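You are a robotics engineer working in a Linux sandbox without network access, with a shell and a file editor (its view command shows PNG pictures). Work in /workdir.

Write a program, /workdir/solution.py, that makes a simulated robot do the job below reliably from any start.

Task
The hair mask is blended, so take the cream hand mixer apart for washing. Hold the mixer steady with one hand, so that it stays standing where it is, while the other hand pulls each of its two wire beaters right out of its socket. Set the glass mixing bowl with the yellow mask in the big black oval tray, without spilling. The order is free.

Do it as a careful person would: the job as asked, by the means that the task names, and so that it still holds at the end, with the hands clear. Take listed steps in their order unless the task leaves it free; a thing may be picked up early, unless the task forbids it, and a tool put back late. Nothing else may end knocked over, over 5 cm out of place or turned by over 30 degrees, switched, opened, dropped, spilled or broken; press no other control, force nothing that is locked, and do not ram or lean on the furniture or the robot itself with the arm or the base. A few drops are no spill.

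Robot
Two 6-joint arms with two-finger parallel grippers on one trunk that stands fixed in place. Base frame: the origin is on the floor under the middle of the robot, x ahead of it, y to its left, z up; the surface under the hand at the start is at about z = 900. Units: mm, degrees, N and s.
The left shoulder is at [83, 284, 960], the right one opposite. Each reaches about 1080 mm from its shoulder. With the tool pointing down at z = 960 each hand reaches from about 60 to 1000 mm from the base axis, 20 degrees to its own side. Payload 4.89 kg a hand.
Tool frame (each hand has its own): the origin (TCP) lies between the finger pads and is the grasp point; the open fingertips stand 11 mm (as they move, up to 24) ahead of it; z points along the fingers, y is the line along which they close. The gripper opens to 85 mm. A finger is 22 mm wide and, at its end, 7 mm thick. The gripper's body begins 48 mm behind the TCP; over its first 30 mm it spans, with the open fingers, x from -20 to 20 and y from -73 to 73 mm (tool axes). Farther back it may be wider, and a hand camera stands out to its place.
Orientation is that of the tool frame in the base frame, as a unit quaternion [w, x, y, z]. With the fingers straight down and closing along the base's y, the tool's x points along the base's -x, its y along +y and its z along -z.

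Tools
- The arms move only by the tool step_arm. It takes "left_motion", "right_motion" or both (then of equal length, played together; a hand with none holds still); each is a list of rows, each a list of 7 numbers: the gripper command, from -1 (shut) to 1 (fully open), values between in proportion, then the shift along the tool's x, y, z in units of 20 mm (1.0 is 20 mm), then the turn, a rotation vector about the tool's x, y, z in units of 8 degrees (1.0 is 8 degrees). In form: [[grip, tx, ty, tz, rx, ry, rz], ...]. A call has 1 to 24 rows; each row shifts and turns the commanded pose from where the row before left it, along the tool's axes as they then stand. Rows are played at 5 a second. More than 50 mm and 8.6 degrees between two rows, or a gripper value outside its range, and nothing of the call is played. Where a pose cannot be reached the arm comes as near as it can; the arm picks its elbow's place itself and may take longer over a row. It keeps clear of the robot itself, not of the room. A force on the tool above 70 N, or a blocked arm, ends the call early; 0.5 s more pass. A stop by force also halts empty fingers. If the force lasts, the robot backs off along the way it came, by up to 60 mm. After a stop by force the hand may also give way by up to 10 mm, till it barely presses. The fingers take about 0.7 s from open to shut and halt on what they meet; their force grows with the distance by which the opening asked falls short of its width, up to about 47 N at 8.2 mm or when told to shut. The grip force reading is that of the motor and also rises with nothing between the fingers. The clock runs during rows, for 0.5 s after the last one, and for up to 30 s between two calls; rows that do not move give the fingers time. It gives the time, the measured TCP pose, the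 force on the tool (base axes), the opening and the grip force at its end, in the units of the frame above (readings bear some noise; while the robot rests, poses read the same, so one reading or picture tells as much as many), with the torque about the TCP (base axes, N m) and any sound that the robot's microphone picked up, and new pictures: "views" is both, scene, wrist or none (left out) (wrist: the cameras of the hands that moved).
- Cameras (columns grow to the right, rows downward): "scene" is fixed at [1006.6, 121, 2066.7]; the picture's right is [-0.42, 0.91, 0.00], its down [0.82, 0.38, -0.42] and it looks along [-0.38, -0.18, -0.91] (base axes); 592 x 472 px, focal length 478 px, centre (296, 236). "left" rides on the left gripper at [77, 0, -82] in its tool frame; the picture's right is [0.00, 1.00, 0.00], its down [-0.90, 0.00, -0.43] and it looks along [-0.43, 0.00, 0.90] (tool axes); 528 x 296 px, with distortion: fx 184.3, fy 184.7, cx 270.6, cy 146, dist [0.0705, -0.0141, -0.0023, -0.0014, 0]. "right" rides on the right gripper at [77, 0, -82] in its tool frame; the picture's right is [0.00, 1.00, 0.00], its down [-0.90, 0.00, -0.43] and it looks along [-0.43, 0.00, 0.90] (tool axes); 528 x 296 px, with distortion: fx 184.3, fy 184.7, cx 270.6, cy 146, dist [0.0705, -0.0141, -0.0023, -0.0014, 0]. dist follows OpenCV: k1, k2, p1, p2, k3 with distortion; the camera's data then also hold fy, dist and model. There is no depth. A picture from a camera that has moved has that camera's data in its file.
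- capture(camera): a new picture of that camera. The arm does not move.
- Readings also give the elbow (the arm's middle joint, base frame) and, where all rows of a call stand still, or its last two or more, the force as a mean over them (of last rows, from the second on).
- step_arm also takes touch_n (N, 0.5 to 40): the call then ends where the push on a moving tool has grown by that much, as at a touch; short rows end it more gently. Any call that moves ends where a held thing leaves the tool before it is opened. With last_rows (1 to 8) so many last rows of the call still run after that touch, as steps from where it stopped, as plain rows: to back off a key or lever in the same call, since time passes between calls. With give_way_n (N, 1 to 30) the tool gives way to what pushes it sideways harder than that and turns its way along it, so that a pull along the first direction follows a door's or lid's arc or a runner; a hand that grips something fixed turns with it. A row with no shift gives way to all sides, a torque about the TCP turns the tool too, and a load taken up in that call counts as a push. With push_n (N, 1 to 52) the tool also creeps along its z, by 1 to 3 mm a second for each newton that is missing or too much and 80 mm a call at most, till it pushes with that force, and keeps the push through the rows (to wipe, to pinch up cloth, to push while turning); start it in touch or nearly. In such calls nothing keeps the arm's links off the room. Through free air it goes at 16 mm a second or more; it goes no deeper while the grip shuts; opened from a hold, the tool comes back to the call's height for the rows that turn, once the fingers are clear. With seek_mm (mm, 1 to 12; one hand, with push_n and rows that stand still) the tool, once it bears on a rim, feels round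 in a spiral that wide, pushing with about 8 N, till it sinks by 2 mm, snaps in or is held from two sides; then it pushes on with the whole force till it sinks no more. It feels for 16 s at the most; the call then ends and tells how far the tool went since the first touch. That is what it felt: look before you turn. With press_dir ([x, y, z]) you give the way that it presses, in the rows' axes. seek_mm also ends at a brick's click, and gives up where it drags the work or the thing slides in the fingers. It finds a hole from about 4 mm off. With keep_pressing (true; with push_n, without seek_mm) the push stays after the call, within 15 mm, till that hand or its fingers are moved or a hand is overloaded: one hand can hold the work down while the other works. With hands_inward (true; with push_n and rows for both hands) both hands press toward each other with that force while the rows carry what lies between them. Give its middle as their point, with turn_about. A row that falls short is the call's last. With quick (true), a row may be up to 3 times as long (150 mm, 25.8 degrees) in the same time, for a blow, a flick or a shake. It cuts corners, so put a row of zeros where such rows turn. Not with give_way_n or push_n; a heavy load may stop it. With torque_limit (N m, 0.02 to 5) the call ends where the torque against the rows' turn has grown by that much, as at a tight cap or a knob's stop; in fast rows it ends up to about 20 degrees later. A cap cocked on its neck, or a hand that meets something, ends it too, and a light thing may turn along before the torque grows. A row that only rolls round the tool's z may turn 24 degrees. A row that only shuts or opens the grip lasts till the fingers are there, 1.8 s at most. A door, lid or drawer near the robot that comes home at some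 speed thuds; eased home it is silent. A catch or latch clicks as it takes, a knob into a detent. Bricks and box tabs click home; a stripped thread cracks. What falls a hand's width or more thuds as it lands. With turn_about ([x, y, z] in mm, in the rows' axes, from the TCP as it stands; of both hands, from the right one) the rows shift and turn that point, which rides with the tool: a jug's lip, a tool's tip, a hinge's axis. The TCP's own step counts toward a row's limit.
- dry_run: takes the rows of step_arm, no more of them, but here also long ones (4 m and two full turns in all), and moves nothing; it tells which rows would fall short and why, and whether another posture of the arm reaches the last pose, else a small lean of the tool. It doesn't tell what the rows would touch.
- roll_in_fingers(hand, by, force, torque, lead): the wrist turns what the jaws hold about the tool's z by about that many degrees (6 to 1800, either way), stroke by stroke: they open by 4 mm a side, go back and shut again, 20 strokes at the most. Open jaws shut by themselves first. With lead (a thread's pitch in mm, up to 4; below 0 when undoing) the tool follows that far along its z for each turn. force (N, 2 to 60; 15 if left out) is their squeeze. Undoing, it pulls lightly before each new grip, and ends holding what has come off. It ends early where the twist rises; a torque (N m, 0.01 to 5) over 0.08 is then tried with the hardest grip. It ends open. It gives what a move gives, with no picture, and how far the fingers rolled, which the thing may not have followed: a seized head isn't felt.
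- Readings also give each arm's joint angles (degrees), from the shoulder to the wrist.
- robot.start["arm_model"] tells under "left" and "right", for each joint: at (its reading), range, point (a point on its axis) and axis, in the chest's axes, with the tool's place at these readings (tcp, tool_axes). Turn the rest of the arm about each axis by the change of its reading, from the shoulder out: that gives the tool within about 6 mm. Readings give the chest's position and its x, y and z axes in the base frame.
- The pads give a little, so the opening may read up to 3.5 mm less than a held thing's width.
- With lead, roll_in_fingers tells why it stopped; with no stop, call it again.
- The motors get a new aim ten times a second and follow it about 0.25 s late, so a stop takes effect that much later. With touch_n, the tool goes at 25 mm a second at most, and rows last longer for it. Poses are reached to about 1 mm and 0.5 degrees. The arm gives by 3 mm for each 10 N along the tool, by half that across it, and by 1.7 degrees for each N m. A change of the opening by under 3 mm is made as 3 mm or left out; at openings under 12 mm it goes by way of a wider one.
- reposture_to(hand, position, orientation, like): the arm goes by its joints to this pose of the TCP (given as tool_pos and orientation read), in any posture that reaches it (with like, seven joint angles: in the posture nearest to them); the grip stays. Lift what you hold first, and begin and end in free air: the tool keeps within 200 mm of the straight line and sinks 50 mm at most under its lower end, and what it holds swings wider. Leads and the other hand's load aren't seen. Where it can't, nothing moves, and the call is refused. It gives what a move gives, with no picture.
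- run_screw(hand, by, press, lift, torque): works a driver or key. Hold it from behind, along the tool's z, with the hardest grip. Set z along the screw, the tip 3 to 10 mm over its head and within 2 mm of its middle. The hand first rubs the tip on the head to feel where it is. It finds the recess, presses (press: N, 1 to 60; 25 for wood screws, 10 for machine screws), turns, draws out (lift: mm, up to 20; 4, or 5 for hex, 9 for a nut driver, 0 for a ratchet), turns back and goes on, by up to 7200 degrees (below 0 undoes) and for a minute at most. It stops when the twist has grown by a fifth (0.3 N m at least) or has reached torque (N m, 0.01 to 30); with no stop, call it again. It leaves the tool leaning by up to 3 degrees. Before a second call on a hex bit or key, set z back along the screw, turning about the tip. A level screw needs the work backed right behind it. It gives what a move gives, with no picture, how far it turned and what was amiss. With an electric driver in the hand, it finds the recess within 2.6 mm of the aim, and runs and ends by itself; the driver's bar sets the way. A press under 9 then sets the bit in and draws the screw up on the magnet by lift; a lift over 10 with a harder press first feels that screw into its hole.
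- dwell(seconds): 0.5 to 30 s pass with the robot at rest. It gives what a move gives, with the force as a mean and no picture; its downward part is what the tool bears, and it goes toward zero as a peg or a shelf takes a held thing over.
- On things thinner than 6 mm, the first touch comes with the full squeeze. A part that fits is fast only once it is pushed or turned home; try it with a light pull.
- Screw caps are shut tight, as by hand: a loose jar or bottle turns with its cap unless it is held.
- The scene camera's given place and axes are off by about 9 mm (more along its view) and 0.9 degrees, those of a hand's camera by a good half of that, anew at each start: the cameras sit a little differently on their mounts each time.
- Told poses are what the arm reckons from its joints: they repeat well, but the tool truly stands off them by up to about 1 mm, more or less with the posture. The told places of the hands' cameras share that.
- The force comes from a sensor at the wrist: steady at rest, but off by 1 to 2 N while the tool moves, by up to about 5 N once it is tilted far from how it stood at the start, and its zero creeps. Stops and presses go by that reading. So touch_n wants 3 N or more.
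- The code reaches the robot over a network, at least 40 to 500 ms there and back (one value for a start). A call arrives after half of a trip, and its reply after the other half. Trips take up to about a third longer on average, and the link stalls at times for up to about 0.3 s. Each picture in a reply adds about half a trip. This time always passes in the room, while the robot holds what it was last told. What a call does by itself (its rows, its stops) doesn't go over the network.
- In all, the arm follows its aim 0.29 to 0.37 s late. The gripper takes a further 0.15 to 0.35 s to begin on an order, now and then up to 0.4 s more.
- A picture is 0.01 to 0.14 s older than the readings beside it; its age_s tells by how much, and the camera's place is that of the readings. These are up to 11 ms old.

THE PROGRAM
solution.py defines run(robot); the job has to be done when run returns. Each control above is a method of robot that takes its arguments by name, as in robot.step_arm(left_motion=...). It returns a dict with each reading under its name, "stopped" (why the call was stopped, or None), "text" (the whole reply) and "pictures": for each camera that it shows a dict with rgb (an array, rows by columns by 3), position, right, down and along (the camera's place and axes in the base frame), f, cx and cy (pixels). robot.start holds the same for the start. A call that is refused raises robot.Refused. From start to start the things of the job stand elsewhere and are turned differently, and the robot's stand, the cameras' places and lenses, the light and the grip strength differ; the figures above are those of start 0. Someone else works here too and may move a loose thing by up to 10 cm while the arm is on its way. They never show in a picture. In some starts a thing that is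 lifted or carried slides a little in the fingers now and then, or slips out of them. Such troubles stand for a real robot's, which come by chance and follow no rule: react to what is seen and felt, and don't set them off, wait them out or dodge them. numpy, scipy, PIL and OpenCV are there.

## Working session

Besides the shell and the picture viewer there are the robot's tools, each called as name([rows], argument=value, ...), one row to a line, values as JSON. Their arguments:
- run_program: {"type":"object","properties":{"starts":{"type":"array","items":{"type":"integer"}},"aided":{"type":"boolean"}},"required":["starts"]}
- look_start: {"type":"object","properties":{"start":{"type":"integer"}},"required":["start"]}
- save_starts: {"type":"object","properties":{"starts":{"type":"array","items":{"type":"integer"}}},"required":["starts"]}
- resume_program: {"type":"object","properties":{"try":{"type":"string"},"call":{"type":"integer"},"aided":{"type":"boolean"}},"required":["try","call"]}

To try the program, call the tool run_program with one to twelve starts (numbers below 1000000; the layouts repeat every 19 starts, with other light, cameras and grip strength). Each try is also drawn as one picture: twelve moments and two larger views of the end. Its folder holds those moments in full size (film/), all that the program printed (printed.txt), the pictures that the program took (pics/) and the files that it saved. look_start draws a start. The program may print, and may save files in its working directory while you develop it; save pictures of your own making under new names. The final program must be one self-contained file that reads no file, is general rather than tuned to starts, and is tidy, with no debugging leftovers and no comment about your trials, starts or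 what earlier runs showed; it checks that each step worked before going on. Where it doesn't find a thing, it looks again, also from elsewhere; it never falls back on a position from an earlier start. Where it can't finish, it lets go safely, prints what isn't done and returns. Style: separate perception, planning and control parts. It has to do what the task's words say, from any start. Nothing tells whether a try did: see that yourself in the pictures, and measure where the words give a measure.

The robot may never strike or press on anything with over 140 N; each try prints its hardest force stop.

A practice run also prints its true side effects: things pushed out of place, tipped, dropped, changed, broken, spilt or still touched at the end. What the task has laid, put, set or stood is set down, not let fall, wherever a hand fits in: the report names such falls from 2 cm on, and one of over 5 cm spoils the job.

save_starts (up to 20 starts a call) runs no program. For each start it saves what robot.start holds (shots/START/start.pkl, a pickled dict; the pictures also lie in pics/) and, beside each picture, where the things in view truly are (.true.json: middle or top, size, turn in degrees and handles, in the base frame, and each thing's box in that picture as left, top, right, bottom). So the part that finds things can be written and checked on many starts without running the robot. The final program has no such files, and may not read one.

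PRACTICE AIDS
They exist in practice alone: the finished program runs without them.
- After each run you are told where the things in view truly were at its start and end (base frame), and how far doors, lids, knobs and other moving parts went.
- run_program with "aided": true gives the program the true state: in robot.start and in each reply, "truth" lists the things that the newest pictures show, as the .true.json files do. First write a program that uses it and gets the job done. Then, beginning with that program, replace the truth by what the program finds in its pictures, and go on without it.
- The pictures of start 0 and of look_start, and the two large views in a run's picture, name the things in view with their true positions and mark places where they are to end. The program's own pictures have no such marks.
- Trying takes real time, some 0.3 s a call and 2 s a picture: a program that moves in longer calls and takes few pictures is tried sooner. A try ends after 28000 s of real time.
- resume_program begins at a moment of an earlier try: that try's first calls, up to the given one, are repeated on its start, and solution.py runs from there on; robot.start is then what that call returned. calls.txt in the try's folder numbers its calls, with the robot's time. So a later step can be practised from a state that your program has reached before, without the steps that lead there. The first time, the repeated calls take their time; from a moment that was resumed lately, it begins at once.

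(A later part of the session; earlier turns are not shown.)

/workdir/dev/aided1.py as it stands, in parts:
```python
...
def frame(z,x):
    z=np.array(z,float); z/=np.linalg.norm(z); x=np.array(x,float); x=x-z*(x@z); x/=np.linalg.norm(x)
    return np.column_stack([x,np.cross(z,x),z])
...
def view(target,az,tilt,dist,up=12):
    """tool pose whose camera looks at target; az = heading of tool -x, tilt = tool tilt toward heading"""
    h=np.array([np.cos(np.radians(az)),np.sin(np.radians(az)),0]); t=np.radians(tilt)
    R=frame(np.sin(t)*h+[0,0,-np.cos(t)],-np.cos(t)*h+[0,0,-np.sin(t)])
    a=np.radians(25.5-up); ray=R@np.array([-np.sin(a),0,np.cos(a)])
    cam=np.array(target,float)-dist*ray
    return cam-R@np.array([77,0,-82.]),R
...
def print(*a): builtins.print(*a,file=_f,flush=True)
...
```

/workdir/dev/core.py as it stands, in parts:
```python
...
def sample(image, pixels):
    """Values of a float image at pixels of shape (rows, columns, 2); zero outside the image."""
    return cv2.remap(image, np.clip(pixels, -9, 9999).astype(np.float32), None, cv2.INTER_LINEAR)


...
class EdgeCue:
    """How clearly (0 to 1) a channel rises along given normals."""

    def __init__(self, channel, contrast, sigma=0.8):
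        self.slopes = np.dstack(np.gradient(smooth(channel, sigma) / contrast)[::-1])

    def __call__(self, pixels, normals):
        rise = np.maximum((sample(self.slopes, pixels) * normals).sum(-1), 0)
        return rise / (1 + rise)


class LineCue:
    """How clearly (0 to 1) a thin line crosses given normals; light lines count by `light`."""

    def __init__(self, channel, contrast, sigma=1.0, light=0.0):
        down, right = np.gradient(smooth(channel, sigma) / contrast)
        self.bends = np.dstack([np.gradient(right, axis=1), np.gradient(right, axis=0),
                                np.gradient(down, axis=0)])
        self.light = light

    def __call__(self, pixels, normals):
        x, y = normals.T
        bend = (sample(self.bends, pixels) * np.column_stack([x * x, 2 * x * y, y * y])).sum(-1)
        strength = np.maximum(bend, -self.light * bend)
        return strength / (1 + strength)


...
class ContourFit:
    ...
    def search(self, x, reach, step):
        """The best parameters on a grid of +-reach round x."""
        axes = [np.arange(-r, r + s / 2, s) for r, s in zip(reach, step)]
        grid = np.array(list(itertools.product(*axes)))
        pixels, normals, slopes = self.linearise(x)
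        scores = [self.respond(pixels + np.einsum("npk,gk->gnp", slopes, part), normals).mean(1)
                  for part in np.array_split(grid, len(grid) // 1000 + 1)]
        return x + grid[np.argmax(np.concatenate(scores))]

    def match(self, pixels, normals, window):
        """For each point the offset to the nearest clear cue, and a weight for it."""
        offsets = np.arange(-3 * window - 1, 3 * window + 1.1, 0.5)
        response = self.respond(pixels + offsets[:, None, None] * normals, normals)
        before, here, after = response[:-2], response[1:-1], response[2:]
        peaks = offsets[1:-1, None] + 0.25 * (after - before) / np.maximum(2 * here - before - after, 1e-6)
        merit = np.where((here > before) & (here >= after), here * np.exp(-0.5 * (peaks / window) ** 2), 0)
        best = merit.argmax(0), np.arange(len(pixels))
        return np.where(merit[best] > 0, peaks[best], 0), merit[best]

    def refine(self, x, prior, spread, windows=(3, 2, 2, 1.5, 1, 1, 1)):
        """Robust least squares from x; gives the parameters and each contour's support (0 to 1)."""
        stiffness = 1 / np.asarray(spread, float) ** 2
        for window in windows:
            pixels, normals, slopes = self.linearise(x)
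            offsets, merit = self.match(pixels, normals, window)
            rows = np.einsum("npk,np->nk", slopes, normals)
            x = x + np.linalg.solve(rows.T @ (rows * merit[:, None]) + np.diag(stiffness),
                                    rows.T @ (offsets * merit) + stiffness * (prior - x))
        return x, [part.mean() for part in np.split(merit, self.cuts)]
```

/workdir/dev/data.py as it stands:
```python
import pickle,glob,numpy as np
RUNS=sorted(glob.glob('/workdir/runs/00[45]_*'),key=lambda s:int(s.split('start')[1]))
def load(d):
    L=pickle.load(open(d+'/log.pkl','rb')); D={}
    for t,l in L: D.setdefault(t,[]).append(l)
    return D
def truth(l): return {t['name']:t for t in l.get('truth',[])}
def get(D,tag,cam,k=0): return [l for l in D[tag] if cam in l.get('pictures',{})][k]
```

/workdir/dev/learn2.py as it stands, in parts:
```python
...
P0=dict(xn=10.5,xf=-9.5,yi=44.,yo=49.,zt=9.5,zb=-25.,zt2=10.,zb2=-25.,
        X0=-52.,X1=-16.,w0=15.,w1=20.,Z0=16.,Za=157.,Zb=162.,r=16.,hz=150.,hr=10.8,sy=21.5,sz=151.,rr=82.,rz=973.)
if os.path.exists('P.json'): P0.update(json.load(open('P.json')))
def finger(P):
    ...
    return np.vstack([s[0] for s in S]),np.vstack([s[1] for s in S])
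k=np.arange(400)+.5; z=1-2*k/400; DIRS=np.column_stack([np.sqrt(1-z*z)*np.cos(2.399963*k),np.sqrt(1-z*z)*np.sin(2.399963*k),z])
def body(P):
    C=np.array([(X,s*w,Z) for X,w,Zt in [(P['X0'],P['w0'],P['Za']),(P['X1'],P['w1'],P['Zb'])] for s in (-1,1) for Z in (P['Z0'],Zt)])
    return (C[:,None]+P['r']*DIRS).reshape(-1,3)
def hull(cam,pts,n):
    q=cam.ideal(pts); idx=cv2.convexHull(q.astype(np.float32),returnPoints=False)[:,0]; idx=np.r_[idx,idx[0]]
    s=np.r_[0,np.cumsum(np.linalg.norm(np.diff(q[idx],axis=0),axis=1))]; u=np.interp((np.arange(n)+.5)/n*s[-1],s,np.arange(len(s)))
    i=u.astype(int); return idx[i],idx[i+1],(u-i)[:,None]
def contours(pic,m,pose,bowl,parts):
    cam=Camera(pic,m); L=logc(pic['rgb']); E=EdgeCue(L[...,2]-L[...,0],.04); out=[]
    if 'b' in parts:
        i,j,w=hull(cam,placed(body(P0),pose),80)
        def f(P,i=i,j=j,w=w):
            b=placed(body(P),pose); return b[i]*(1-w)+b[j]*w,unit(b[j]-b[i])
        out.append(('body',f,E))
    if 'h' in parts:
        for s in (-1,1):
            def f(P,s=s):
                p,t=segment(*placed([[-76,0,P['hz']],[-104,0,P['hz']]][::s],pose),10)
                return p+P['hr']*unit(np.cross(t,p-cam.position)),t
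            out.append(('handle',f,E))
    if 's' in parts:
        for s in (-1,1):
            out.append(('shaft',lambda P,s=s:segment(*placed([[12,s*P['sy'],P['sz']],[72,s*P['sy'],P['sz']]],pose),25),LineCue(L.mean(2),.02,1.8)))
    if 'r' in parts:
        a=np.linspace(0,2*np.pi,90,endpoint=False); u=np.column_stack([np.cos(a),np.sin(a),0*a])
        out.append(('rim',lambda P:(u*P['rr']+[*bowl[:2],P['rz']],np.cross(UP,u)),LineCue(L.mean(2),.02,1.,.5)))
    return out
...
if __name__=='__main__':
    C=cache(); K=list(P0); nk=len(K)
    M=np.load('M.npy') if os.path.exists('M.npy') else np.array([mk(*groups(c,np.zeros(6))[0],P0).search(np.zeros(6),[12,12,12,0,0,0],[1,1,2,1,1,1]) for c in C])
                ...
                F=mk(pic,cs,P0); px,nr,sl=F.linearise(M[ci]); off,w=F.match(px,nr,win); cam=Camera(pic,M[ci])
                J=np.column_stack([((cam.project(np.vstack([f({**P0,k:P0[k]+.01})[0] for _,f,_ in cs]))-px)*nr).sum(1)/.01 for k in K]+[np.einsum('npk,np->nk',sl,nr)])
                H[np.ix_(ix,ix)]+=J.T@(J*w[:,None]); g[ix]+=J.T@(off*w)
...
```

```bash
cd /workdir/dev && cp P.json P_box.json && cp M.npy M_box.npy && python - <<'E'
import re,json
s=open('learn2.py').read()
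s=s.replace("if os.path.exists('P.json')","P0.update(cX=-33.,cZ=89.,aX=35.,aY=39.,aZ=90.,e=4.5,e2=4.5,tp=0.,tq=0.)\nif os.path.exists('P.json')")
a=s.index("def body(P):"); b=s.index("def hull")
s=s[:a]+'''def body(P):
    d=DIRS; q=np.sign(d)*np.abs(d)**[P['e']/10,P['e']/10,P['e2']/10]; p=q*[P['aX'],P['aY'],P['aZ']]
    p[:,1]*=1+P['tp']/100*q[:,2]+P['tq']/100*q[:,0]
    return p+[P['cX'],0,P['cZ']]
'''+s[b:]
s=s.replace("np.arange(400)+.5; z=1-2*k/400","np.arange(3000)+.5; z=1-2*k/3000").replace("LineCue(L.mean(2),.02,1.8)","LineCue(L.mean(2),.02,1.8,1.)")
open('learn2.py','w').write(s)
E
python learn2.py 2 2 2 1.5 1.5 1 1 1 1| tail -4; python ev1.py | grep -v min
```

```text
1.0 {'fingerl': [0.79, 0.29], 'bodyl': [0.47, 0.68], 'handlel': [0.56, 0.48], 'shaftl': [0.55, 0.58], 'riml': [0.61, 0.51], 'fingerr': [0.78, 0.28], 'bodyr': [0.53, 0.63], 'shaftr': [0.6, 0.36], 'rimr': [0.61, 0.47]}
1.0 {'fingerl': [0.79, 0.29], 'bodyl': [0.47, 0.68], 'handlel': [0.56, 0.48], 'shaftl': [0.55, 0.58], 'riml': [0.61, 0.51], 'fingerr': [0.78, 0.28], 'bodyr': [0.53, 0.63], 'shaftr': [0.6, 0.36], 'rimr': [0.61, 0.47]}
{'xn': 11.7, 'xf': -9.9, 'yi': 43.8, 'yo': 49.2, 'zt': 7.9, 'zb': -26.2, 'zt2': 11.1, 'zb2': -25.9, 'X0': -43.6, 'X1': -23.3, 'w0': 14.4, 'w1': 13.9, 'Z0': 17.7, 'Za': 153.2, 'Zb': 155.2, 'r': 25.3, 'hz': 150.5, 'hr': 10.7, 'sy': 21.9, 'sz': 148.2, 'rr': 83.0, 'rz': 973.2, 'cX': -33.1, 'cZ': 86.1, 'aX': 35.6, 'aY': 41.0, 'aZ': 94.7, 'e': 5.8, 'e2': 2.9, 'tp': -2.1, 'tq': -0.3}
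[-0.29 -0.4  -0.4  -0.13  0.02  0.02] [2.79 2.97 5.5  0.29 0.34 0.39] [ 6.33  5.55 11.48  0.72  0.76  0.81]
mount 
 mean [-0.1   0.14 -0.04  0.09  0.06  0.02  0.8 ] 
 std  [0.6  0.33 0.22 0.22 0.24 0.22 0.02] 
 max  [1.37 0.8  0.42 0.54 0.5  0.53 0.83] 
survey b 
 mean [-0.24  0.16  0.12 -0.08 -0.36 -0.16  0.59  0.59  0.57] 
 std  [1.   1.11 0.32 0.13 1.03 1.   0.02 0.03 0.02] 
 max  [1.84 2.06 0.7  0.37 1.99 1.89 0.63 0.67 0.6 ] 
survey bs 
 mean [-0.01  0.1  -0.01 -0.25 -0.41  0.23  0.59  0.59  0.57  0.46  0.6 ] 
 std  [0.95 1.13 0.33 0.18 1.04 0.94 0.02 0.03 0.02 0.12 0.06] 
 max  [1.7  2.02 0.75 0.49 1.98 1.97 0.62 0.66 0.61 0.63 0.69] 
survey rim 
 mean [0.4  0.43 0.2  0.67] 
 std  [1.13 1.14 0.49 0.06] 
 max  [2.51 2.05 1.41 0.76] 
survey2 b 
 mean [-3.04 -0.83 -0.8   3.34  2.31 -6.24  0.45] 
 std  [1.81 2.86 0.38 2.33 2.69 3.77 0.02] 
 max  [ 5.62  7.25  1.5   6.9   6.87 10.8   0.5 ] 
survey2 bs 
 mean [-0.49 -0.8  -0.82 -0.47 -1.24 -0.05  0.42  0.59  0.58] 
 std  [1.05 2.61 0.19 0.33 1.31 1.01 0.03 0.05 0.05] 
 max  [2.38 6.11 1.05 1.42 3.25 1.89 0.49 0.66 0.66] 
survey2 rim 
 mean [0.9  0.2  0.02 0.65] 
 std  [1.02 1.28 0.45 0.04] 
 max  [2.79 2.68 0.82 0.71] 
over shaft b 
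 mean [-1.48  0.36  0.19  2.14  1.95 -3.53  0.5 ] 
 std  [1.01 1.56 0.38 0.54 0.89 1.36 0.02] 
 max  [3.14 2.93 1.06 3.12 3.29 5.46 0.55] 
over shaft bs 
 mean [-0.1   0.5   0.32 -0.27 -0.53  0.16  0.49  0.65  0.67] 
 std  [0.7  1.56 0.45 0.87 1.55 1.1  0.02 0.09 0.08] 
 max  [1.67 3.11 1.35 2.83 4.69 2.71 0.54 0.71 0.76] 
over handle b 
 mean [-1.52 -0.68  0.29  1.38  0.7  -2.84  0.58] 
 std  [0.76 1.   0.35 0.72 1.03 1.25 0.03] 
 max  [2.9  2.29 0.86 2.8  2.07 5.38 0.62] 
over handle bs 
 mean [-0.46 -0.58  0.14 -0.21 -0.8  -0.26  0.58  0.57  0.64] 
 std  [0.71 0.99 0.4  0.15 0.65 0.78 0.02 0.07 0.04] 
 max  [1.89 1.81 0.76 0.49 2.36 1.61 0.61 0.66 0.7 ] 
over bowl rim 
 mean [-0.25  0.81  0.03  0.63] 
 std  [0.54 0.81 0.41 0.04] 
 max  [1.2  2.27 0.84 0.68] 
near bowl rim 
 mean [0.01 0.62 0.07 0.63] 
 std  [0.47 0.63 0.49 0.03] 
 max  [1.02 1.9  1.02 0.68] 
```

```bash
cd /workdir/dev && python - <<'E'
import json
s=open('learn2.py').read()
s=s.replace("[72,s*P['sy'],P['sz']]],pose),25)","[130,s*P['sy'],P['sz']]],pose),30)").replace("K=list(P0);","P0.update(sz=151.,sy=21.5,tp=0.,tq=0.); K=[k for k in P0 if k not in('sz','sy','tp','tq')];")
open('learn2.py','w').write(s)
E
python learn2.py 2 1.5 1.5 1 1 1 1| tail -3; python ev1.py | grep -v min | grep -A3 -E "bs|rim|mount"
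```

```text
1.0 {'fingerl': [0.79, 0.3], 'bodyl': [0.46, 0.69], 'handlel': [0.56, 0.49], 'shaftl': [0.47, 0.7], 'riml': [0.61, 0.5], 'fingerr': [0.78, 0.27], 'bodyr': [0.53, 0.61], 'shaftr': [0.55, 0.55], 'rimr': [0.62, 0.47]}
{'xn': 11.7, 'xf': -10.0, 'yi': 43.8, 'yo': 49.2, 'zt': 7.7, 'zb': -26.3, 'zt2': 10.9, 'zb2': -26.1, 'X0': -43.6, 'X1': -23.3, 'w0': 14.4, 'w1': 13.9, 'Z0': 17.7, 'Za': 153.2, 'Zb': 155.2, 'r': 25.3, 'hz': 151.2, 'hr': 10.6, 'sy': 21.5, 'sz': 151.0, 'rr': 83.0, 'rz': 973.4, 'cX': -33.3, 'cZ': 85.5, 'aX': 35.8, 'aY': 40.7, 'aZ': 95.8, 'e': 5.8, 'e2': 3.1, 'tp': 0.0, 'tq': 0.0}
[-0.29 -0.31 -0.49 -0.13  0.02  0.02] [2.82 2.97 5.5  0.29 0.34 0.4 ] [ 6.51  5.42 11.59  0.75  0.76  0.79]
mount 
 mean [-0.1   0.14 -0.04  0.09  0.06  0.02  0.8 ] 
 std  [0.59 0.33 0.21 0.21 0.23 0.23 0.02] 
 max  [1.38 0.79 0.42 0.53 0.49 0.55 0.83] 
--
survey bs 
 mean [-0.31  0.33  0.36 -0.19 -0.61 -0.13  0.58  0.58  0.57  0.52  0.56] 
 std  [0.94 1.13 0.34 0.17 1.05 0.9  0.02 0.03 0.03 0.07 0.08] 
 max  [1.67 2.27 1.2  0.46 2.41 1.65 0.61 0.66 0.6  0.61 0.7 ] 
survey rim 
 mean [0.46 0.41 0.22 0.67] 
 std  [1.13 1.14 0.49 0.06] 
 max  [2.58 2.04 1.45 0.76] 
--
survey2 bs 
 mean [-0.61 -0.9  -1.   -0.41 -1.27 -0.22  0.43  0.47  0.42] 
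 std  [1.02 2.64 0.3  0.71 1.76 1.01 0.03 0.05 0.04] 
 max  [2.35 6.6  1.61 1.81 3.97 2.14 0.47 0.55 0.52] 
survey2 rim 
 mean [0.89 0.14 0.05 0.65] 
 std  [1.02 1.28 0.45 0.04] 
 max  [2.77 2.73 0.79 0.71] 
--
over shaft bs 
 mean [-0.3   0.11 -0.1   0.07 -0.19 -0.37  0.49  0.5   0.6 ] 
 std  [0.79 1.52 0.42 0.37 1.08 0.79 0.02 0.04 0.06] 
 max  [1.94 2.41 0.98 0.91 2.12 1.99 0.54 0.55 0.68] 
--
over handle bs 
 mean [-0.51 -0.66  0.22 -0.05 -0.59 -0.46  0.59  0.57  0.54] 
 std  [0.73 1.02 0.44 0.18 0.61 0.85 0.02 0.04 0.03] 
 max  [2.02 2.29 0.89 0.43 1.86 2.11 0.62 0.63 0.6 ] 
over bowl rim 
 mean [-0.3   0.72  0.05  0.63] 
 std  [0.54 0.81 0.41 0.04] 
 max  [1.25 2.19 0.82 0.68] 
near bowl rim 
 mean [-0.04  0.55  0.07  0.63] 
 std  [0.47 0.63 0.48 0.03] 
 max  [1.07 1.83 1.03 0.68] 
```

```bash
cd /workdir/dev/src && cat > 1_geometry.py <<'E'
"""Pull both beaters out of a standing hand mixer, then set the mixing bowl in the oval tray.

Parts: geometry, perception, planning, control, and the job that uses them.
Units are mm, degrees and N. The pose of a thing is (x, y, z, yaw) in the base frame.
"""
import itertools
from dataclasses import dataclass

import cv2
import numpy as np
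from scipy import ndimage, sparse
from scipy.sparse import csgraph
from scipy.spatial.transform import Rotation

# ======================================================================================
# Geometry
# ======================================================================================

UP = np.array([0.0, 0.0, 1.0])
COUNTER = 900.0
WORK_AREA = ((100, 1100), (-800, 800))

# A hand's camera in the tool frame.
HAND_CAMERA = {"position": (77, 0, -82), "right": (0, 1, 0),
               "down": (-0.9026, 0, -0.4305), "along": (-0.4305, 0, 0.9026)}

# The mixer's frame lies on the counter under the middle of its sockets, x along the beaters.
BODY_MIDDLE, BODY_HALF, BODY_POWERS = (-33.3, 0, 85.5), (35.8, 40.7, 95.8), (0.58, 0.58, 0.31)
SHAFT_HEIGHT, SHAFT_SIDES, SHAFT_THICKNESS = 151.0, (21.5, -21.5), 5.0
BEATER_SPAN, CAGE_RADIUS = (-22, 146), 20
HANDLE_RADIUS = 10.6

# The frames of the bowl and the tray lie in the middle of their undersides.
RIM_RADIUS, RIM_HEIGHT, MASK_RADIUS, MASK_HEIGHT = 83.0, 73.4, 54, 25
TRAY_HALF, TRAY_HEIGHT, TRAY_FLOOR = np.array([282, 182, 1]), 41, 4


def unit(v):
    v = np.asarray(v, float)
    return v / np.maximum(np.linalg.norm(v, axis=-1, keepdims=True), 1e-9)


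def rotation(degrees):
    return Rotation.from_rotvec(np.asarray(degrees, float), degrees=True).as_matrix()


def heading(degrees):
    angle = np.radians(degrees)
    return np.stack([np.cos(angle), np.sin(angle), np.zeros_like(angle)], -1)


def ring(count):
    return heading(np.arange(count) * 360 / count)


def lattice(*axes):
    return np.stack(np.meshgrid(*axes, indexing="ij"), -1).reshape(-1, len(axes)).astype(float)


def placed(points, pose):
    """Points of a thing's own frame in the base frame."""
    return np.asarray(points, float) @ rotation(pose[3] * UP).T + pose[:3]


def relative(points, pose):
    """Points of the base frame in a thing's own frame."""
    return (np.asarray(points, float) - pose[:3]) @ rotation(pose[3] * UP)


def apart(a, b):
    """Distance as seen from above."""
    return np.linalg.norm(np.asarray(a)[..., :2] - np.asarray(b)[..., :2], axis=-1)


def tool_axes(fingers, camera_side):
    z = unit(fingers)
    x = unit(camera_side - z * (z @ camera_side))
    return np.column_stack([x, np.cross(z, x), z])


E
cat > 2_perception.py <<'E'
# ======================================================================================
# Perception
# ======================================================================================

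# Ranges of (paleness, greenness, brightness), each measured from the counter's own colour.
COLOURS = {
    "counter": ((-0.3, -0.08, -1.5), (0.2, 0.07, 2)),
    "yellow": ((-0.4, 0.08, -1.0), (0.22, 0.3, 2)),
    "cream": ((0.2, 0.0, -0.5), (0.55, 0.17, 2)),
    "green": ((0.28, 0.18, -1.3), (1.1, 0.7, 2)),
    "black": ((0.25, -0.15, -4), (1.1, 0.15, -0.55)),
}


def smooth(image, sigma):
    return cv2.GaussianBlur(image.astype(np.float32), (0, 0), sigma)


def log_light(rgb):
    return np.log(rgb.astype(np.float32) + 8)


def sample(image, pixels):
    """Values of a float image at pixels of shape (rows, columns, 2); zero outside the image."""
    return cv2.remap(image, np.clip(pixels, -9, 9999).astype(np.float32), None, cv2.INTER_LINEAR)


class Camera:
    """Projection of one picture; `mount` is the error of its told place and axes."""

    def __init__(self, picture, mount):
        told = np.column_stack([picture["right"], picture["down"], picture["along"]])
        self.position = np.asarray(picture["position"], float) + told @ mount[:3]
        self.axes = told @ rotation(mount[3:])
        self.focal = np.array([picture["f"], picture.get("fy", picture["f"])])
        self.centre = np.array([picture["cx"], picture["cy"]])
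        self.distortion = np.asarray(picture.get("dist", np.zeros(5)), float)

    def ideal(self, points):
        local = (points - self.position) @ self.axes
        return np.clip(local[..., :2] / np.maximum(local[..., 2:], 1e-3), -50, 50)

    def project(self, points):
        x, y = np.moveaxis(self.ideal(points), -1, 0)
        k1, k2, p1, p2, k3 = self.distortion
        r2 = np.minimum(x * x + y * y, 3.0)
        radial = 1 + r2 * (k1 + r2 * (k2 + r2 * k3))
        bent = [x * radial + 2 * p1 * x * y + p2 * (r2 + 2 * x * x),
                y * radial + 2 * p2 * x * y + p1 * (r2 + 2 * y * y)]
        return np.stack(bent, -1) * self.focal + self.centre


class EdgeCue:
    """How clearly (0 to 1) a channel rises along given normals."""

    def __init__(self, channel, contrast):
        self.slopes = np.dstack(np.gradient(smooth(channel, 0.8) / contrast)[::-1])

    def __call__(self, pixels, normals):
        rise = np.maximum((sample(self.slopes, pixels) * normals).sum(-1), 0)
        return rise / (1 + rise)


class LineCue:
    """How clearly (0 to 1) a thin line crosses given normals; light lines count by `light`."""

    def __init__(self, channel, sigma, light):
        down, right = np.gradient(smooth(channel, sigma) / 0.02)
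        self.bends = np.dstack([np.gradient(right, axis=1), np.gradient(right, axis=0),
                                np.gradient(down, axis=0)])
        self.light = light

    def __call__(self, pixels, normals):
        x, y = normals.T
        bend = (sample(self.bends, pixels) * np.column_stack([x * x, 2 * x * y, y * y])).sum(-1)
        strength = np.maximum(bend, -self.light * bend)
        return strength / (1 + strength)


@dataclass
class Contour:
    """Model points with their tangents; in a picture, an edge rises to the tangents' right."""
    points: np.ndarray
    tangents: np.ndarray
    cue: object


def line(a, b, count, cue):
    return Contour(np.linspace(a, b, count), np.tile(unit(np.subtract(b, a)), (count, 1)), cue)


class ContourFit:
    """Fits the parameters x of `project(points, x)` so that contours meet their cues."""

    def __init__(self, contours, project):
        self.contours, self.project = contours, project
        self.points = np.vstack([c.points for c in contours])
        self.tangents = np.vstack([c.tangents for c in contours])
        self.cuts = np.cumsum([len(c.points) for c in contours])[:-1]

    def linearise(self, x):
        pixels = self.project(self.points, x)
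        along = unit(self.project(self.points + 0.1 * self.tangents, x) - pixels)
        slopes = [(self.project(self.points, x + 0.01 * e) - pixels) / 0.01 for e in np.eye(len(x))]
        return pixels, along[:, ::-1] * [-1, 1], np.stack(slopes, -1)

    def respond(self, pixels, normals):
        parts = zip(self.contours, np.split(pixels, self.cuts, 1), np.split(normals, self.cuts))
        return np.hstack([contour.cue(p, n) for contour, p, n in parts])

    def search(self, x, reach, step):
        """The best parameters on a grid of +-reach round x."""
        grid = lattice(*[np.arange(-r, r + 1e-6, s) for r, s in np.broadcast(reach, step)])
        pixels, normals, slopes = self.linearise(x)
        scores = [self.respond(pixels + np.tensordot(part, slopes, (1, 2)), normals).mean(1)
                  for part in np.array_split(grid, len(grid) // 1000 + 1)]
        return x + grid[np.argmax(np.concatenate(scores))]

    def match(self, pixels, normals, window):
        """For each point the offset to the nearest clear cue, and a weight for it."""
        offsets = np.arange(-3 * window - 1, 3 * window + 1.1, 0.5)
        response = self.respond(pixels + offsets[:, None, None] * normals, normals)
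        before, here, after = response[:-2], response[1:-1], response[2:]
        sharpness = np.maximum(2 * here - before - after, 1e-6)
        peaks = offsets[1:-1, None] + 0.25 * (after - before) / sharpness
        merit = (here > before) * (here >= after) * here * np.exp(-0.5 * (peaks / window) ** 2)
        best = merit.argmax(0), np.arange(len(pixels))
        return np.where(merit[best] > 0, peaks[best], 0), merit[best]

    def refine(self, x, prior, spread, windows=(3, 2, 2, 1.5, 1.5, 1, 1)):
        """Robust least squares from x; gives the parameters and each contour's support (0 to 1)."""
        stiffness = 1 / np.asarray(spread, float) ** 2
        for window in windows:
            pixels, normals, slopes = self.linearise(x)
            offsets, merit = self.match(pixels, normals, window)
            rows = np.einsum("npk,np->nk", slopes, normals)
            x = x + np.linalg.solve(rows.T @ (rows * merit[:, None]) + np.diag(stiffness),
                                    rows.T @ (offsets * merit) + stiffness * (prior - x))
        return x, np.array([part.mean() for part in np.split(merit, self.cuts)])


class Eye:
    """One camera. That of a hand learns how it sits from the open fingers in its pictures."""

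    # Edges of the finger on the tool's +y side, when fully open.
    FINGER_EDGES = [((11.7, 48.1, 7.7), (11.7, 44.3, 7.7), 6),
                    ((6.3, 42.55, 10.9), (-4.6, 42.55, 10.9), 8),
                    ((-10, 42.55, 5.4), (-10, 42.55, -24.3), 20),
                    ((-10, 43.5, -26.1), (-10, 45.2, -26.1), 3),
                    ((11.7, 43.8, -24.6), (11.7, 43.8, 4.3), 20),
                    ((11.7, 48.1, -26.3), (11.7, 44.9, -26.3), 6),
                    ((11.7, 49.2, -7.6), (11.7, 49.2, -22.9), 10)]

    def __init__(self):
        self.mount = np.zeros(6)
        self.calibrated = False
        self.brightest = 0

    def calibrate(self, picture):
        """The fingers stay put while the background changes, so the brightest values show them."""
        self.brightest = np.maximum(self.brightest, picture["rgb"].mean(2))
        cue = EdgeCue(log_light(self.brightest), 0.06)
        mirror = np.array([1, -1, 1])
        edges = [line(a, b, count, cue) for a, b, count in self.FINGER_EDGES]
        edges += [line(b * mirror, a * mirror, count, cue) for a, b, count in self.FINGER_EDGES]
        in_tool = {**picture, **HAND_CAMERA}
        fit = ContourFit(edges, lambda points, mount: Camera(in_tool, mount).project(points))
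        start = self.mount
        if not self.calibrated:
            start = fit.search(np.zeros(6), (12, 12, 18, 0, 0, 0), (1, 1, 2, 1, 1, 1))
        mount, support = fit.refine(start, np.zeros(6), (3, 3, 5.5, 0.33, 0.33, 0.38))
        if support.mean() > 0.55:
            self.mount, self.calibrated = mount, True


class View:
    """One picture, with the channels that the finders read."""

    def __init__(self, picture, eye):
        self.picture, self.eye = picture, eye
        light = log_light(picture["rgb"])
        self.brightness = light.mean(2)
        self.coolness = light[..., 2] - light[..., 0]
        self.tones = self.tones_from_counter(picture["rgb"])

    @staticmethod
    def tones_from_counter(rgb):
        """The counter is the commonest warm colour; going by it takes out cast and exposure."""
        light = log_light(smooth(rgb, 0.8))
        ratios, brightness = np.diff(light, axis=2), light.mean(2)
        warmth = np.maximum(rgb[..., 0].astype(float) - rgb[..., 2], 0)
        counts, bins, _ = np.histogram2d(*ratios.reshape(-1, 2).T, bins=75,
                                         range=[(-1.25, 0.25)] * 2, weights=warmth.ravel())
        peak = np.unravel_index(smooth(counts, 1.5).argmax(), counts.shape)
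        ratios -= bins[list(peak)] + 0.01
        brightness -= np.median(brightness[np.linalg.norm(ratios, axis=2) < 0.08])
        paleness = ratios @ (0.55, 0.83) - 0.08 * brightness
        return np.dstack([paleness, ratios @ (0.86, -0.5), brightness]).astype(np.float32)

    @property
    def camera(self):
        return Camera(self.picture, self.eye.mount)

    def mask(self, *colours):
        masks = [cv2.inRange(self.tones, *COLOURS[colour]) > 0 for colour in colours]
        return np.any(masks, 0).astype(np.float32)

    def shows(self, mask, points):
        return sample(mask, self.camera.project(points))

    def fit(self, contours):
        camera = self.camera
        return ContourFit(contours, lambda points, pose: camera.project(placed(points, pose)))


def locate(view, marks, step, yaws):
    """The pose on the counter at which groups of (mask, points) all agree best, and how well."""
    anchor = marks[0][1].mean(0)
    cells = lattice(*[np.arange(*span, step) for span in WORK_AREA], [COUNTER + anchor[2]])
    cells = cells.reshape(-1, len(np.arange(*WORK_AREA[1], step)), 3)
    cells = cells[view.shows(marks[0][0], cells) > 0.5]
    best = None, 0.0
    for yaw, part in itertools.product(yaws, np.array_split(cells, len(cells) // 4000 + 1)):
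        turn, score = rotation(yaw * UP).T, np.ones(len(part))
        for mask, points in marks:
            if len(part):
                score *= view.shows(mask, part[:, None] + (points - anchor) @ turn).mean(1)
                keep = score > best[1]
                part, score = part[keep], score[keep]
        if len(part):
            tied = part[score > score.max() - 0.01]
            middle = tied[apart(tied, np.median(tied, 0)).argmin()]
            best = np.append(middle - anchor @ turn, yaw), score.max()
    return best


@dataclass
class Mixer:
    pose: np.ndarray
    seated: list  # the sides whose beater is in its socket


def spot_mixer(view):
    """The mixer's rough pose from the colours of its top, or None."""
    cream, green = view.mask("cream"), view.mask("green")
    marks = [(cream, lattice((-54, -42, -30), (-22, 0, 22), [176])),
             (green, lattice([-9], (-20, -10, 0, 10, 20), [173])),
             (cream, lattice((-76, -86, -96, -104), (-4, 4), [160])),
             (cv2.dilate(green, np.ones((3, 3))), lattice([-117], (-5, 5), [155])),
             (1 - np.maximum(cream, green), lattice((-40, -100), (-65, 65), [176]))]
    pose, score = locate(view, marks, 4, range(0, 360, 6))
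    return pose if score > 0.3 else None


def body_outline(camera, pose, cue):
    """The outline of the mixer's body, a rounded box, as the camera sees it."""
    slopes = np.radians(np.linspace(-88, 88, 45))[:, None, None]
    sphere = (np.cos(slopes) * ring(72) + np.sin(slopes) * UP).reshape(-1, 3)
    body = BODY_MIDDLE + BODY_HALF * np.sign(sphere) * np.abs(sphere) ** BODY_POWERS
    flat = camera.ideal(placed(body, pose)).astype(np.float32)
    hull = cv2.convexHull(flat, returnPoints=False)[:, 0]
    hull = np.append(hull, hull[0])
    lengths = np.append(0, np.cumsum(apart(flat[hull[1:]], flat[hull[:-1]])))
    at = np.interp((np.arange(80) + 0.5) / 80 * lengths[-1], lengths, np.arange(len(hull)))
    a, b = body[hull[at.astype(int)]], body[hull[at.astype(int) + 1]]
    return Contour(a + (b - a) * (at % 1)[:, None], unit(b - a), cue)


def measure_mixer(view, guess, sides=SHAFT_SIDES, reach=(8, 8, 0, 6)):
    """The mixer near a guess, from its outline and the shafts on the given sides, or None."""
    edge, wire = EdgeCue(view.coolness, 0.04), LineCue(view.brightness, 1.8, light=1)
    shafts = [line((12, y, SHAFT_HEIGHT), (130, y, SHAFT_HEIGHT), 30, wire) for y in sides]
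    pose = view.fit([body_outline(view.camera, guess, edge), *shafts]).search(guess, reach, 1)
    fit = view.fit([body_outline(view.camera, pose, edge), *shafts])
    pose, support = fit.refine(pose, (*pose[:2], COUNTER, pose[3]), (20, 20, 1, 2))
    view.debug = support
    if support[0] < 0.35:
        return None
    return Mixer(pose, [y for y, seen in zip(sides, support[1:]) if seen > 0.35])


def spot_bowl(view):
    """The bowl's rough pose from the disc of the mask, or None."""
    yellow = view.mask("yellow")
    disc = np.vstack([ring(12) * share * MASK_RADIUS for share in (0.3, 0.6, 0.85)])
    marks = [(yellow, disc + MASK_HEIGHT * UP),
             (1 - yellow, ring(24) * 1.25 * MASK_RADIUS + MASK_HEIGHT * UP)]
    pose, score = locate(view, marks, 3, [0])
    return pose if score > 0.4 else None


def rim_contour(view):
    spokes = ring(90)
    return Contour(spokes * RIM_RADIUS + RIM_HEIGHT * UP, np.cross(UP, spokes),
                   LineCue(view.brightness, 1.0, light=0.5))


def holds_mask(view, bowl):
    disc = np.stack([ring(12) * share * MASK_RADIUS for share in (0.3, 0.6)]) + MASK_HEIGHT * UP
    return view.shows(view.mask("yellow"), placed(disc, bowl)).mean() > 0.4


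def measure_bowl(view, guess, reach=(14, 14, 0, 0)):
    """The bowl's pose near a guess, from its rim, or None."""
    fit = view.fit([rim_contour(view)])
    pose = fit.search(guess, reach, 1)
    pose, support = fit.refine(pose, pose, (20, 20, 2, 1))
    view.debug = support
    return pose if support[0] > 0.35 and holds_mask(view, pose) else None


def find_tray(view):
    """The tray's pose from its black oval and the outline of that, or None."""
    black, oval = view.mask("black"), ring(72) * TRAY_HALF
    inside = np.vstack([oval[::3] * share for share in (0.4, 0.7, 0.9)])
    marks = [(black, inside + 20 * UP), (view.mask("counter"), oval[::2] * 1.16 + 20 * UP)]
    pose, score = locate(view, marks, 14, range(0, 180, 10))
    if score < 0.3:
        return None
    tangents = unit(np.roll(oval, -1, 0) - np.roll(oval, 1, 0))
    fit = view.fit([Contour(oval + (TRAY_HEIGHT - 5) * UP, tangents, EdgeCue(-black, 0.1))])
    pose = fit.search(pose, (24, 24, 0, 12), (3, 3, 1, 1.5))
    pose, support = fit.refine(pose, pose, (30, 30, 0.1, 10), windows=(4, 3, 3, 3))
    view.debug = score, support
    return pose if support[0] > 0.3 else None


E
cd .. && cat > build.sh <<'E'
#!/bin/bash
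cat /workdir/dev/src/[1-9]_*.py > /workdir/dev/sol.py
E
chmod +x build.sh && ./build.sh && cat > ev2.py <<'E'
from sol import *
from data import *
import time,sys
np.set_printoptions(precision=2,suppress=True,linewidth=180)
E={};TM={}
def T(n,f,*a,**k):
    t=time.process_time(); r=f(*a,**k); TM.setdefault(n,[]).append(time.process_time()-t); return r
def rec(k,d,v,t,dbg=()):
    if v is None: print('NONE',k,d[-8:],dbg); return
    e=v-t; e[3]=(e[3]+90)%180-90 if 'tray' in k else (e[3]+180)%360-180
    E.setdefault(k,[]).append(np.r_[e,np.hstack(dbg) if len(dbg) else []])
for d in RUNS:
    D=load(d); Tr=truth(D['start'][0]); s=np.array(Tr['hand mixer']['centre'])+[-8.5,63,63]; pose=np.array([s[0],s[1],900,90]); b=np.array([*Tr['glass mixing bowl']['centre'][:2],900,0]); tr=np.array([*Tr['black tray']['top'][:2],900,-28])
    eyes={h:Eye() for h in('left','right','scene')}
    for h,tags in {'left':['start','survey2','over shaft'],'right':['start','right aside','over handle']}.items():
        for t in tags:
            T('cal',eyes[h].calibrate,get(D,t,h)['pictures'][h])
            if not eyes[h].calibrated: print('uncal',d[-8:],h,t)
    V=lambda t,h,k=0:T('view',View,get(D,t,h,k)['pictures'][h],eyes[h])
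    for t,h in [('start','scene'),('survey','left'),('start','left'),('over handle','right')]:
        v=V(t,h); g=T('spotm',spot_mixer,v); rec('spot mixer '+t+h,d,g,pose)
        if g is not None and h!='scene':
            m=T('measm',measure_mixer,v,g); rec('meas mixer '+t+h,d,m and m.pose,pose,[v.debug])
    for t,h,k in [('over shaft','left',0),('over shaft','left',1),('off handle','right',0)]:
        v=V(t,h,k); m=measure_mixer(v,pose+[2,2,0,.5],reach=(4,4,0,1)); rec('meas mixer '+t+str(k),d,m and m.pose,pose,[v.debug])
    for t,h in [('start','scene'),('survey','left'),('over bowl','right'),('near bowl','right'),('at bowl','right')]:
        v=V(t,h); g=T('spotb',spot_bowl,v); rec('spot bowl '+t+h,d,g,b)
        if g is not None and h!='scene': rec('meas bowl '+t+h,d,T('measb',measure_bowl,v,g),b,[v.debug])
    for t,h in [('start','scene'),('off handle','scene'),('away','scene')]:
        v=V(t,h); v.debug=(); rec('tray '+t+h,d,T('tray',find_tray,v),tr,v.debug)
for k,v in E.items():
    v=np.array(v); print(k,len(v),'\n mean',v.mean(0),' min',v.min(0),' max',v.max(0))
print({k:(round(np.mean(v),2),round(np.max(v),2)) for k,v in TM.items()})
E
time python ev2.py
```

```text
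NONE spot mixer startleft 4_start1 ()
NONE meas mixer over shaft1 4_start1 [array([0.34, 0.13, 0.63])]
NONE spot mixer startleft 4_start2 ()
NONE tray awayscene 4_start2 (np.float64(0.529107857325954), array([0.22]))
NONE spot mixer startleft 4_start3 ()
uncal 4_start4 right start
NONE meas mixer over shaft1 4_start5 [array([0.3 , 0.16, 0.58])]
NONE meas mixer over shaft1 4_start6 [array([0.3 , 0.12, 0.61])]
uncal 4_start7 right start
uncal 4_start8 right start
uncal 5_start9 right start
NONE spot mixer startleft 5_start9 ()
NONE tray awayscene 5_start9 (np.float64(0.5237169898198459), array([0.25]))
uncal _start10 right start
NONE tray awayscene _start10 (np.float64(0.5339718654968806), array([0.22]))
NONE meas mixer over shaft1 _start11 [array([0.34, 0.12, 0.57])]
NONE meas mixer over shaft1 _start12 [array([0.34, 0.13, 0.54])]
NONE meas mixer startleft _start13 [array([0.2 , 0.3 , 0.28])]
NONE tray awayscene _start13 (np.float64(0.5719333711259189), array([0.3]))
uncal _start14 right start
NONE spot mixer startleft _start14 ()
NONE tray awayscene _start15 (np.float64(0.5182398694318024), array([0.29]))
uncal _start16 right start
NONE spot mixer startleft _start16 ()
NONE meas mixer over shaft1 _start16 [array([0.34, 0.16, 0.62])]
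uncal _start17 right start
NONE meas mixer over shaft1 _start18 [array([0.34, 0.15, 0.64])]
NONE tray awayscene _start18 (np.float64(0.5646565854549408), array([0.14]))
spot mixer startscene 18 
 mean [ 4.29 -0.53  0.   -3.67]  min [-17.89 -18.23   0.    -6.  ]  max [22.89 31.77  0.    6.  ]
spot mixer surveyleft 18 
 mean [ 4.45  1.66  0.   -6.  ]  min [ 0.89 -0.23  0.   -6.  ]  max [ 6.89  7.77  0.   -6.  ]
meas mixer surveyleft 18 
 mean [-0.23  0.33  0.28 -0.3   0.58  0.56  0.53]  min [-1.66 -1.44 -0.44 -0.62  0.54  0.43  0.39]  max [1.44 2.3  1.13 0.07 0.61 0.69 0.64]
spot mixer over handleright 18 
 mean [ 6.67 -4.56  0.   -6.  ]  min [ 4.89 -8.23  0.   -6.  ]  max [10.89 -0.23  0.   -6.  ]
meas mixer over handleright 18 
 mean [-0.36 -0.48  0.22 -0.29  0.58  0.54  0.56]  min [-2.02 -1.63 -0.77 -3.93  0.53  0.45  0.35]  max [2.42 1.72 1.11 0.17 0.62 0.6  0.63]
meas mixer over shaft0 18 
 mean [-0.35 -0.16 -0.13  0.16  0.49  0.61  0.5 ]  min [-1.87 -2.59 -0.72 -0.36  0.45  0.54  0.45]  max [0.85 2.32 0.74 0.69 0.53 0.68 0.54]
meas mixer off handle0 18 
 mean [-0.08 -0.45  0.2  -0.77  0.59  0.15  0.15]  min [-2.14 -1.95 -0.55 -2.11  0.51  0.08  0.04]  max [1.47 2.23 0.82 2.07 0.62 0.28 0.28]
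spot bowl startscene 18 
 mean [-2.72  1.72  0.    0.  ]  min [-19. -14.   0.   0.]  max [12. 30.  0.  0.]
spot bowl surveyleft 18 
 mean [ 1.11 -1.28  0.    0.  ]  min [-7. -8.  0.  0.]  max [8. 4. 0. 0.]
meas bowl surveyleft 18 
 mean [ 0.6   0.37  0.23 -0.    0.68]  min [-1.46 -1.5  -1.17 -0.    0.5 ]  max [2.44 1.87 2.09 0.   0.76]
spot bowl over bowlright 18 
 mean [-2.72  1.72  0.    0.  ]  min [-12.  -5.   0.   0.]  max [ 2. 11.  0.  0.]
meas bowl over bowlright 18 
 mean [-0.28  0.52  0.22 -0.    0.63]  min [-1.05 -0.46 -1.38 -0.    0.51]  max [0.88 2.01 2.17 0.   0.69]
spot bowl near bowlright 18 
 mean [-2.22  1.39  0.    0.  ]  min [-12.  -2.   0.   0.]  max [2. 5. 0. 0.]
meas bowl near bowlright 18 
 mean [ 0.22  0.47 -0.11  0.    0.62]  min [-0.99 -0.78 -1.07 -0.    0.54]  max [3.23 1.72 0.49 0.   0.68]
spot bowl at bowlright 18 
 mean [-2.56  4.72  0.    0.  ]  min [-11.   1.   0.   0.]  max [ 3. 12.  0.  0.]
meas bowl at bowlright 18 
 mean [-1.62  0.41 -0.19  0.    0.52]  min [-4.42 -0.52 -1.03 -0.    0.45]  max [1.27 1.5  0.59 0.   0.59]
tray startscene 18 
 mean [-0.91  3.51 -0.03  0.37  0.99  0.74]  min [-27.96 -15.06  -0.07  -0.41   0.93   0.63]  max [13.44 29.61  0.02  1.38  1.    0.79]
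tray off handlescene 18 
 mean [-1.18  3.95 -0.03  0.12  0.94  0.72]  min [-27.58 -14.39  -0.07  -0.55   0.8    0.63]  max [13.83 30.23  0.01  1.22  1.    0.78]
tray awayscene 12 
 mean [-8.82  6.48 -0.01 -0.6   0.55  0.52]  min [-30.5  -15.25  -0.04 -12.98   0.51   0.3 ]  max [14.13 29.89  0.01  9.19  0.59  0.75]
meas mixer over shaft1 11 
 mean [-0.07 -1.84 -0.89 -0.15  0.37  0.12  0.6 ]  min [-1.96 -3.9  -1.21 -0.93  0.35  0.08  0.5 ]  max [ 1.63  0.44 -0.29  0.79  0.42  0.18  0.69]
spot mixer startleft 12 
 mean [ -6.04  -4.48   0.   -13.5 ]  min [ -24.23 -100.37    0.   -156.  ]  max [ 2.89  7.77  0.   12.  ]
meas mixer startleft 11 
 mean [-2.94  0.3   0.09  4.14  0.51  0.52  0.41]  min [-12.25  -2.85  -0.77  -0.6    0.39   0.06   0.22]  max [ 1.87  3.38  1.03 20.15  0.63  0.69  0.61]
{'cal': (np.float64(0.06), np.float64(0.15)), 'view': (np.float64(0.04), np.float64(0.09)), 'spotm': (np.float64(0.22), np.float64(0.85)), 'measm': (np.float64(0.04), np.float64(0.06)), 'spotb': (np.float64(0.02), np.float64(0.04)), 'measb': (np.float64(0.02), np.float64(0.02)), 'tray': (np.float64(0.22), np.float64(0.26))}
real	0m34.924s
user	0m52.569s
sys	0m0.559s
```

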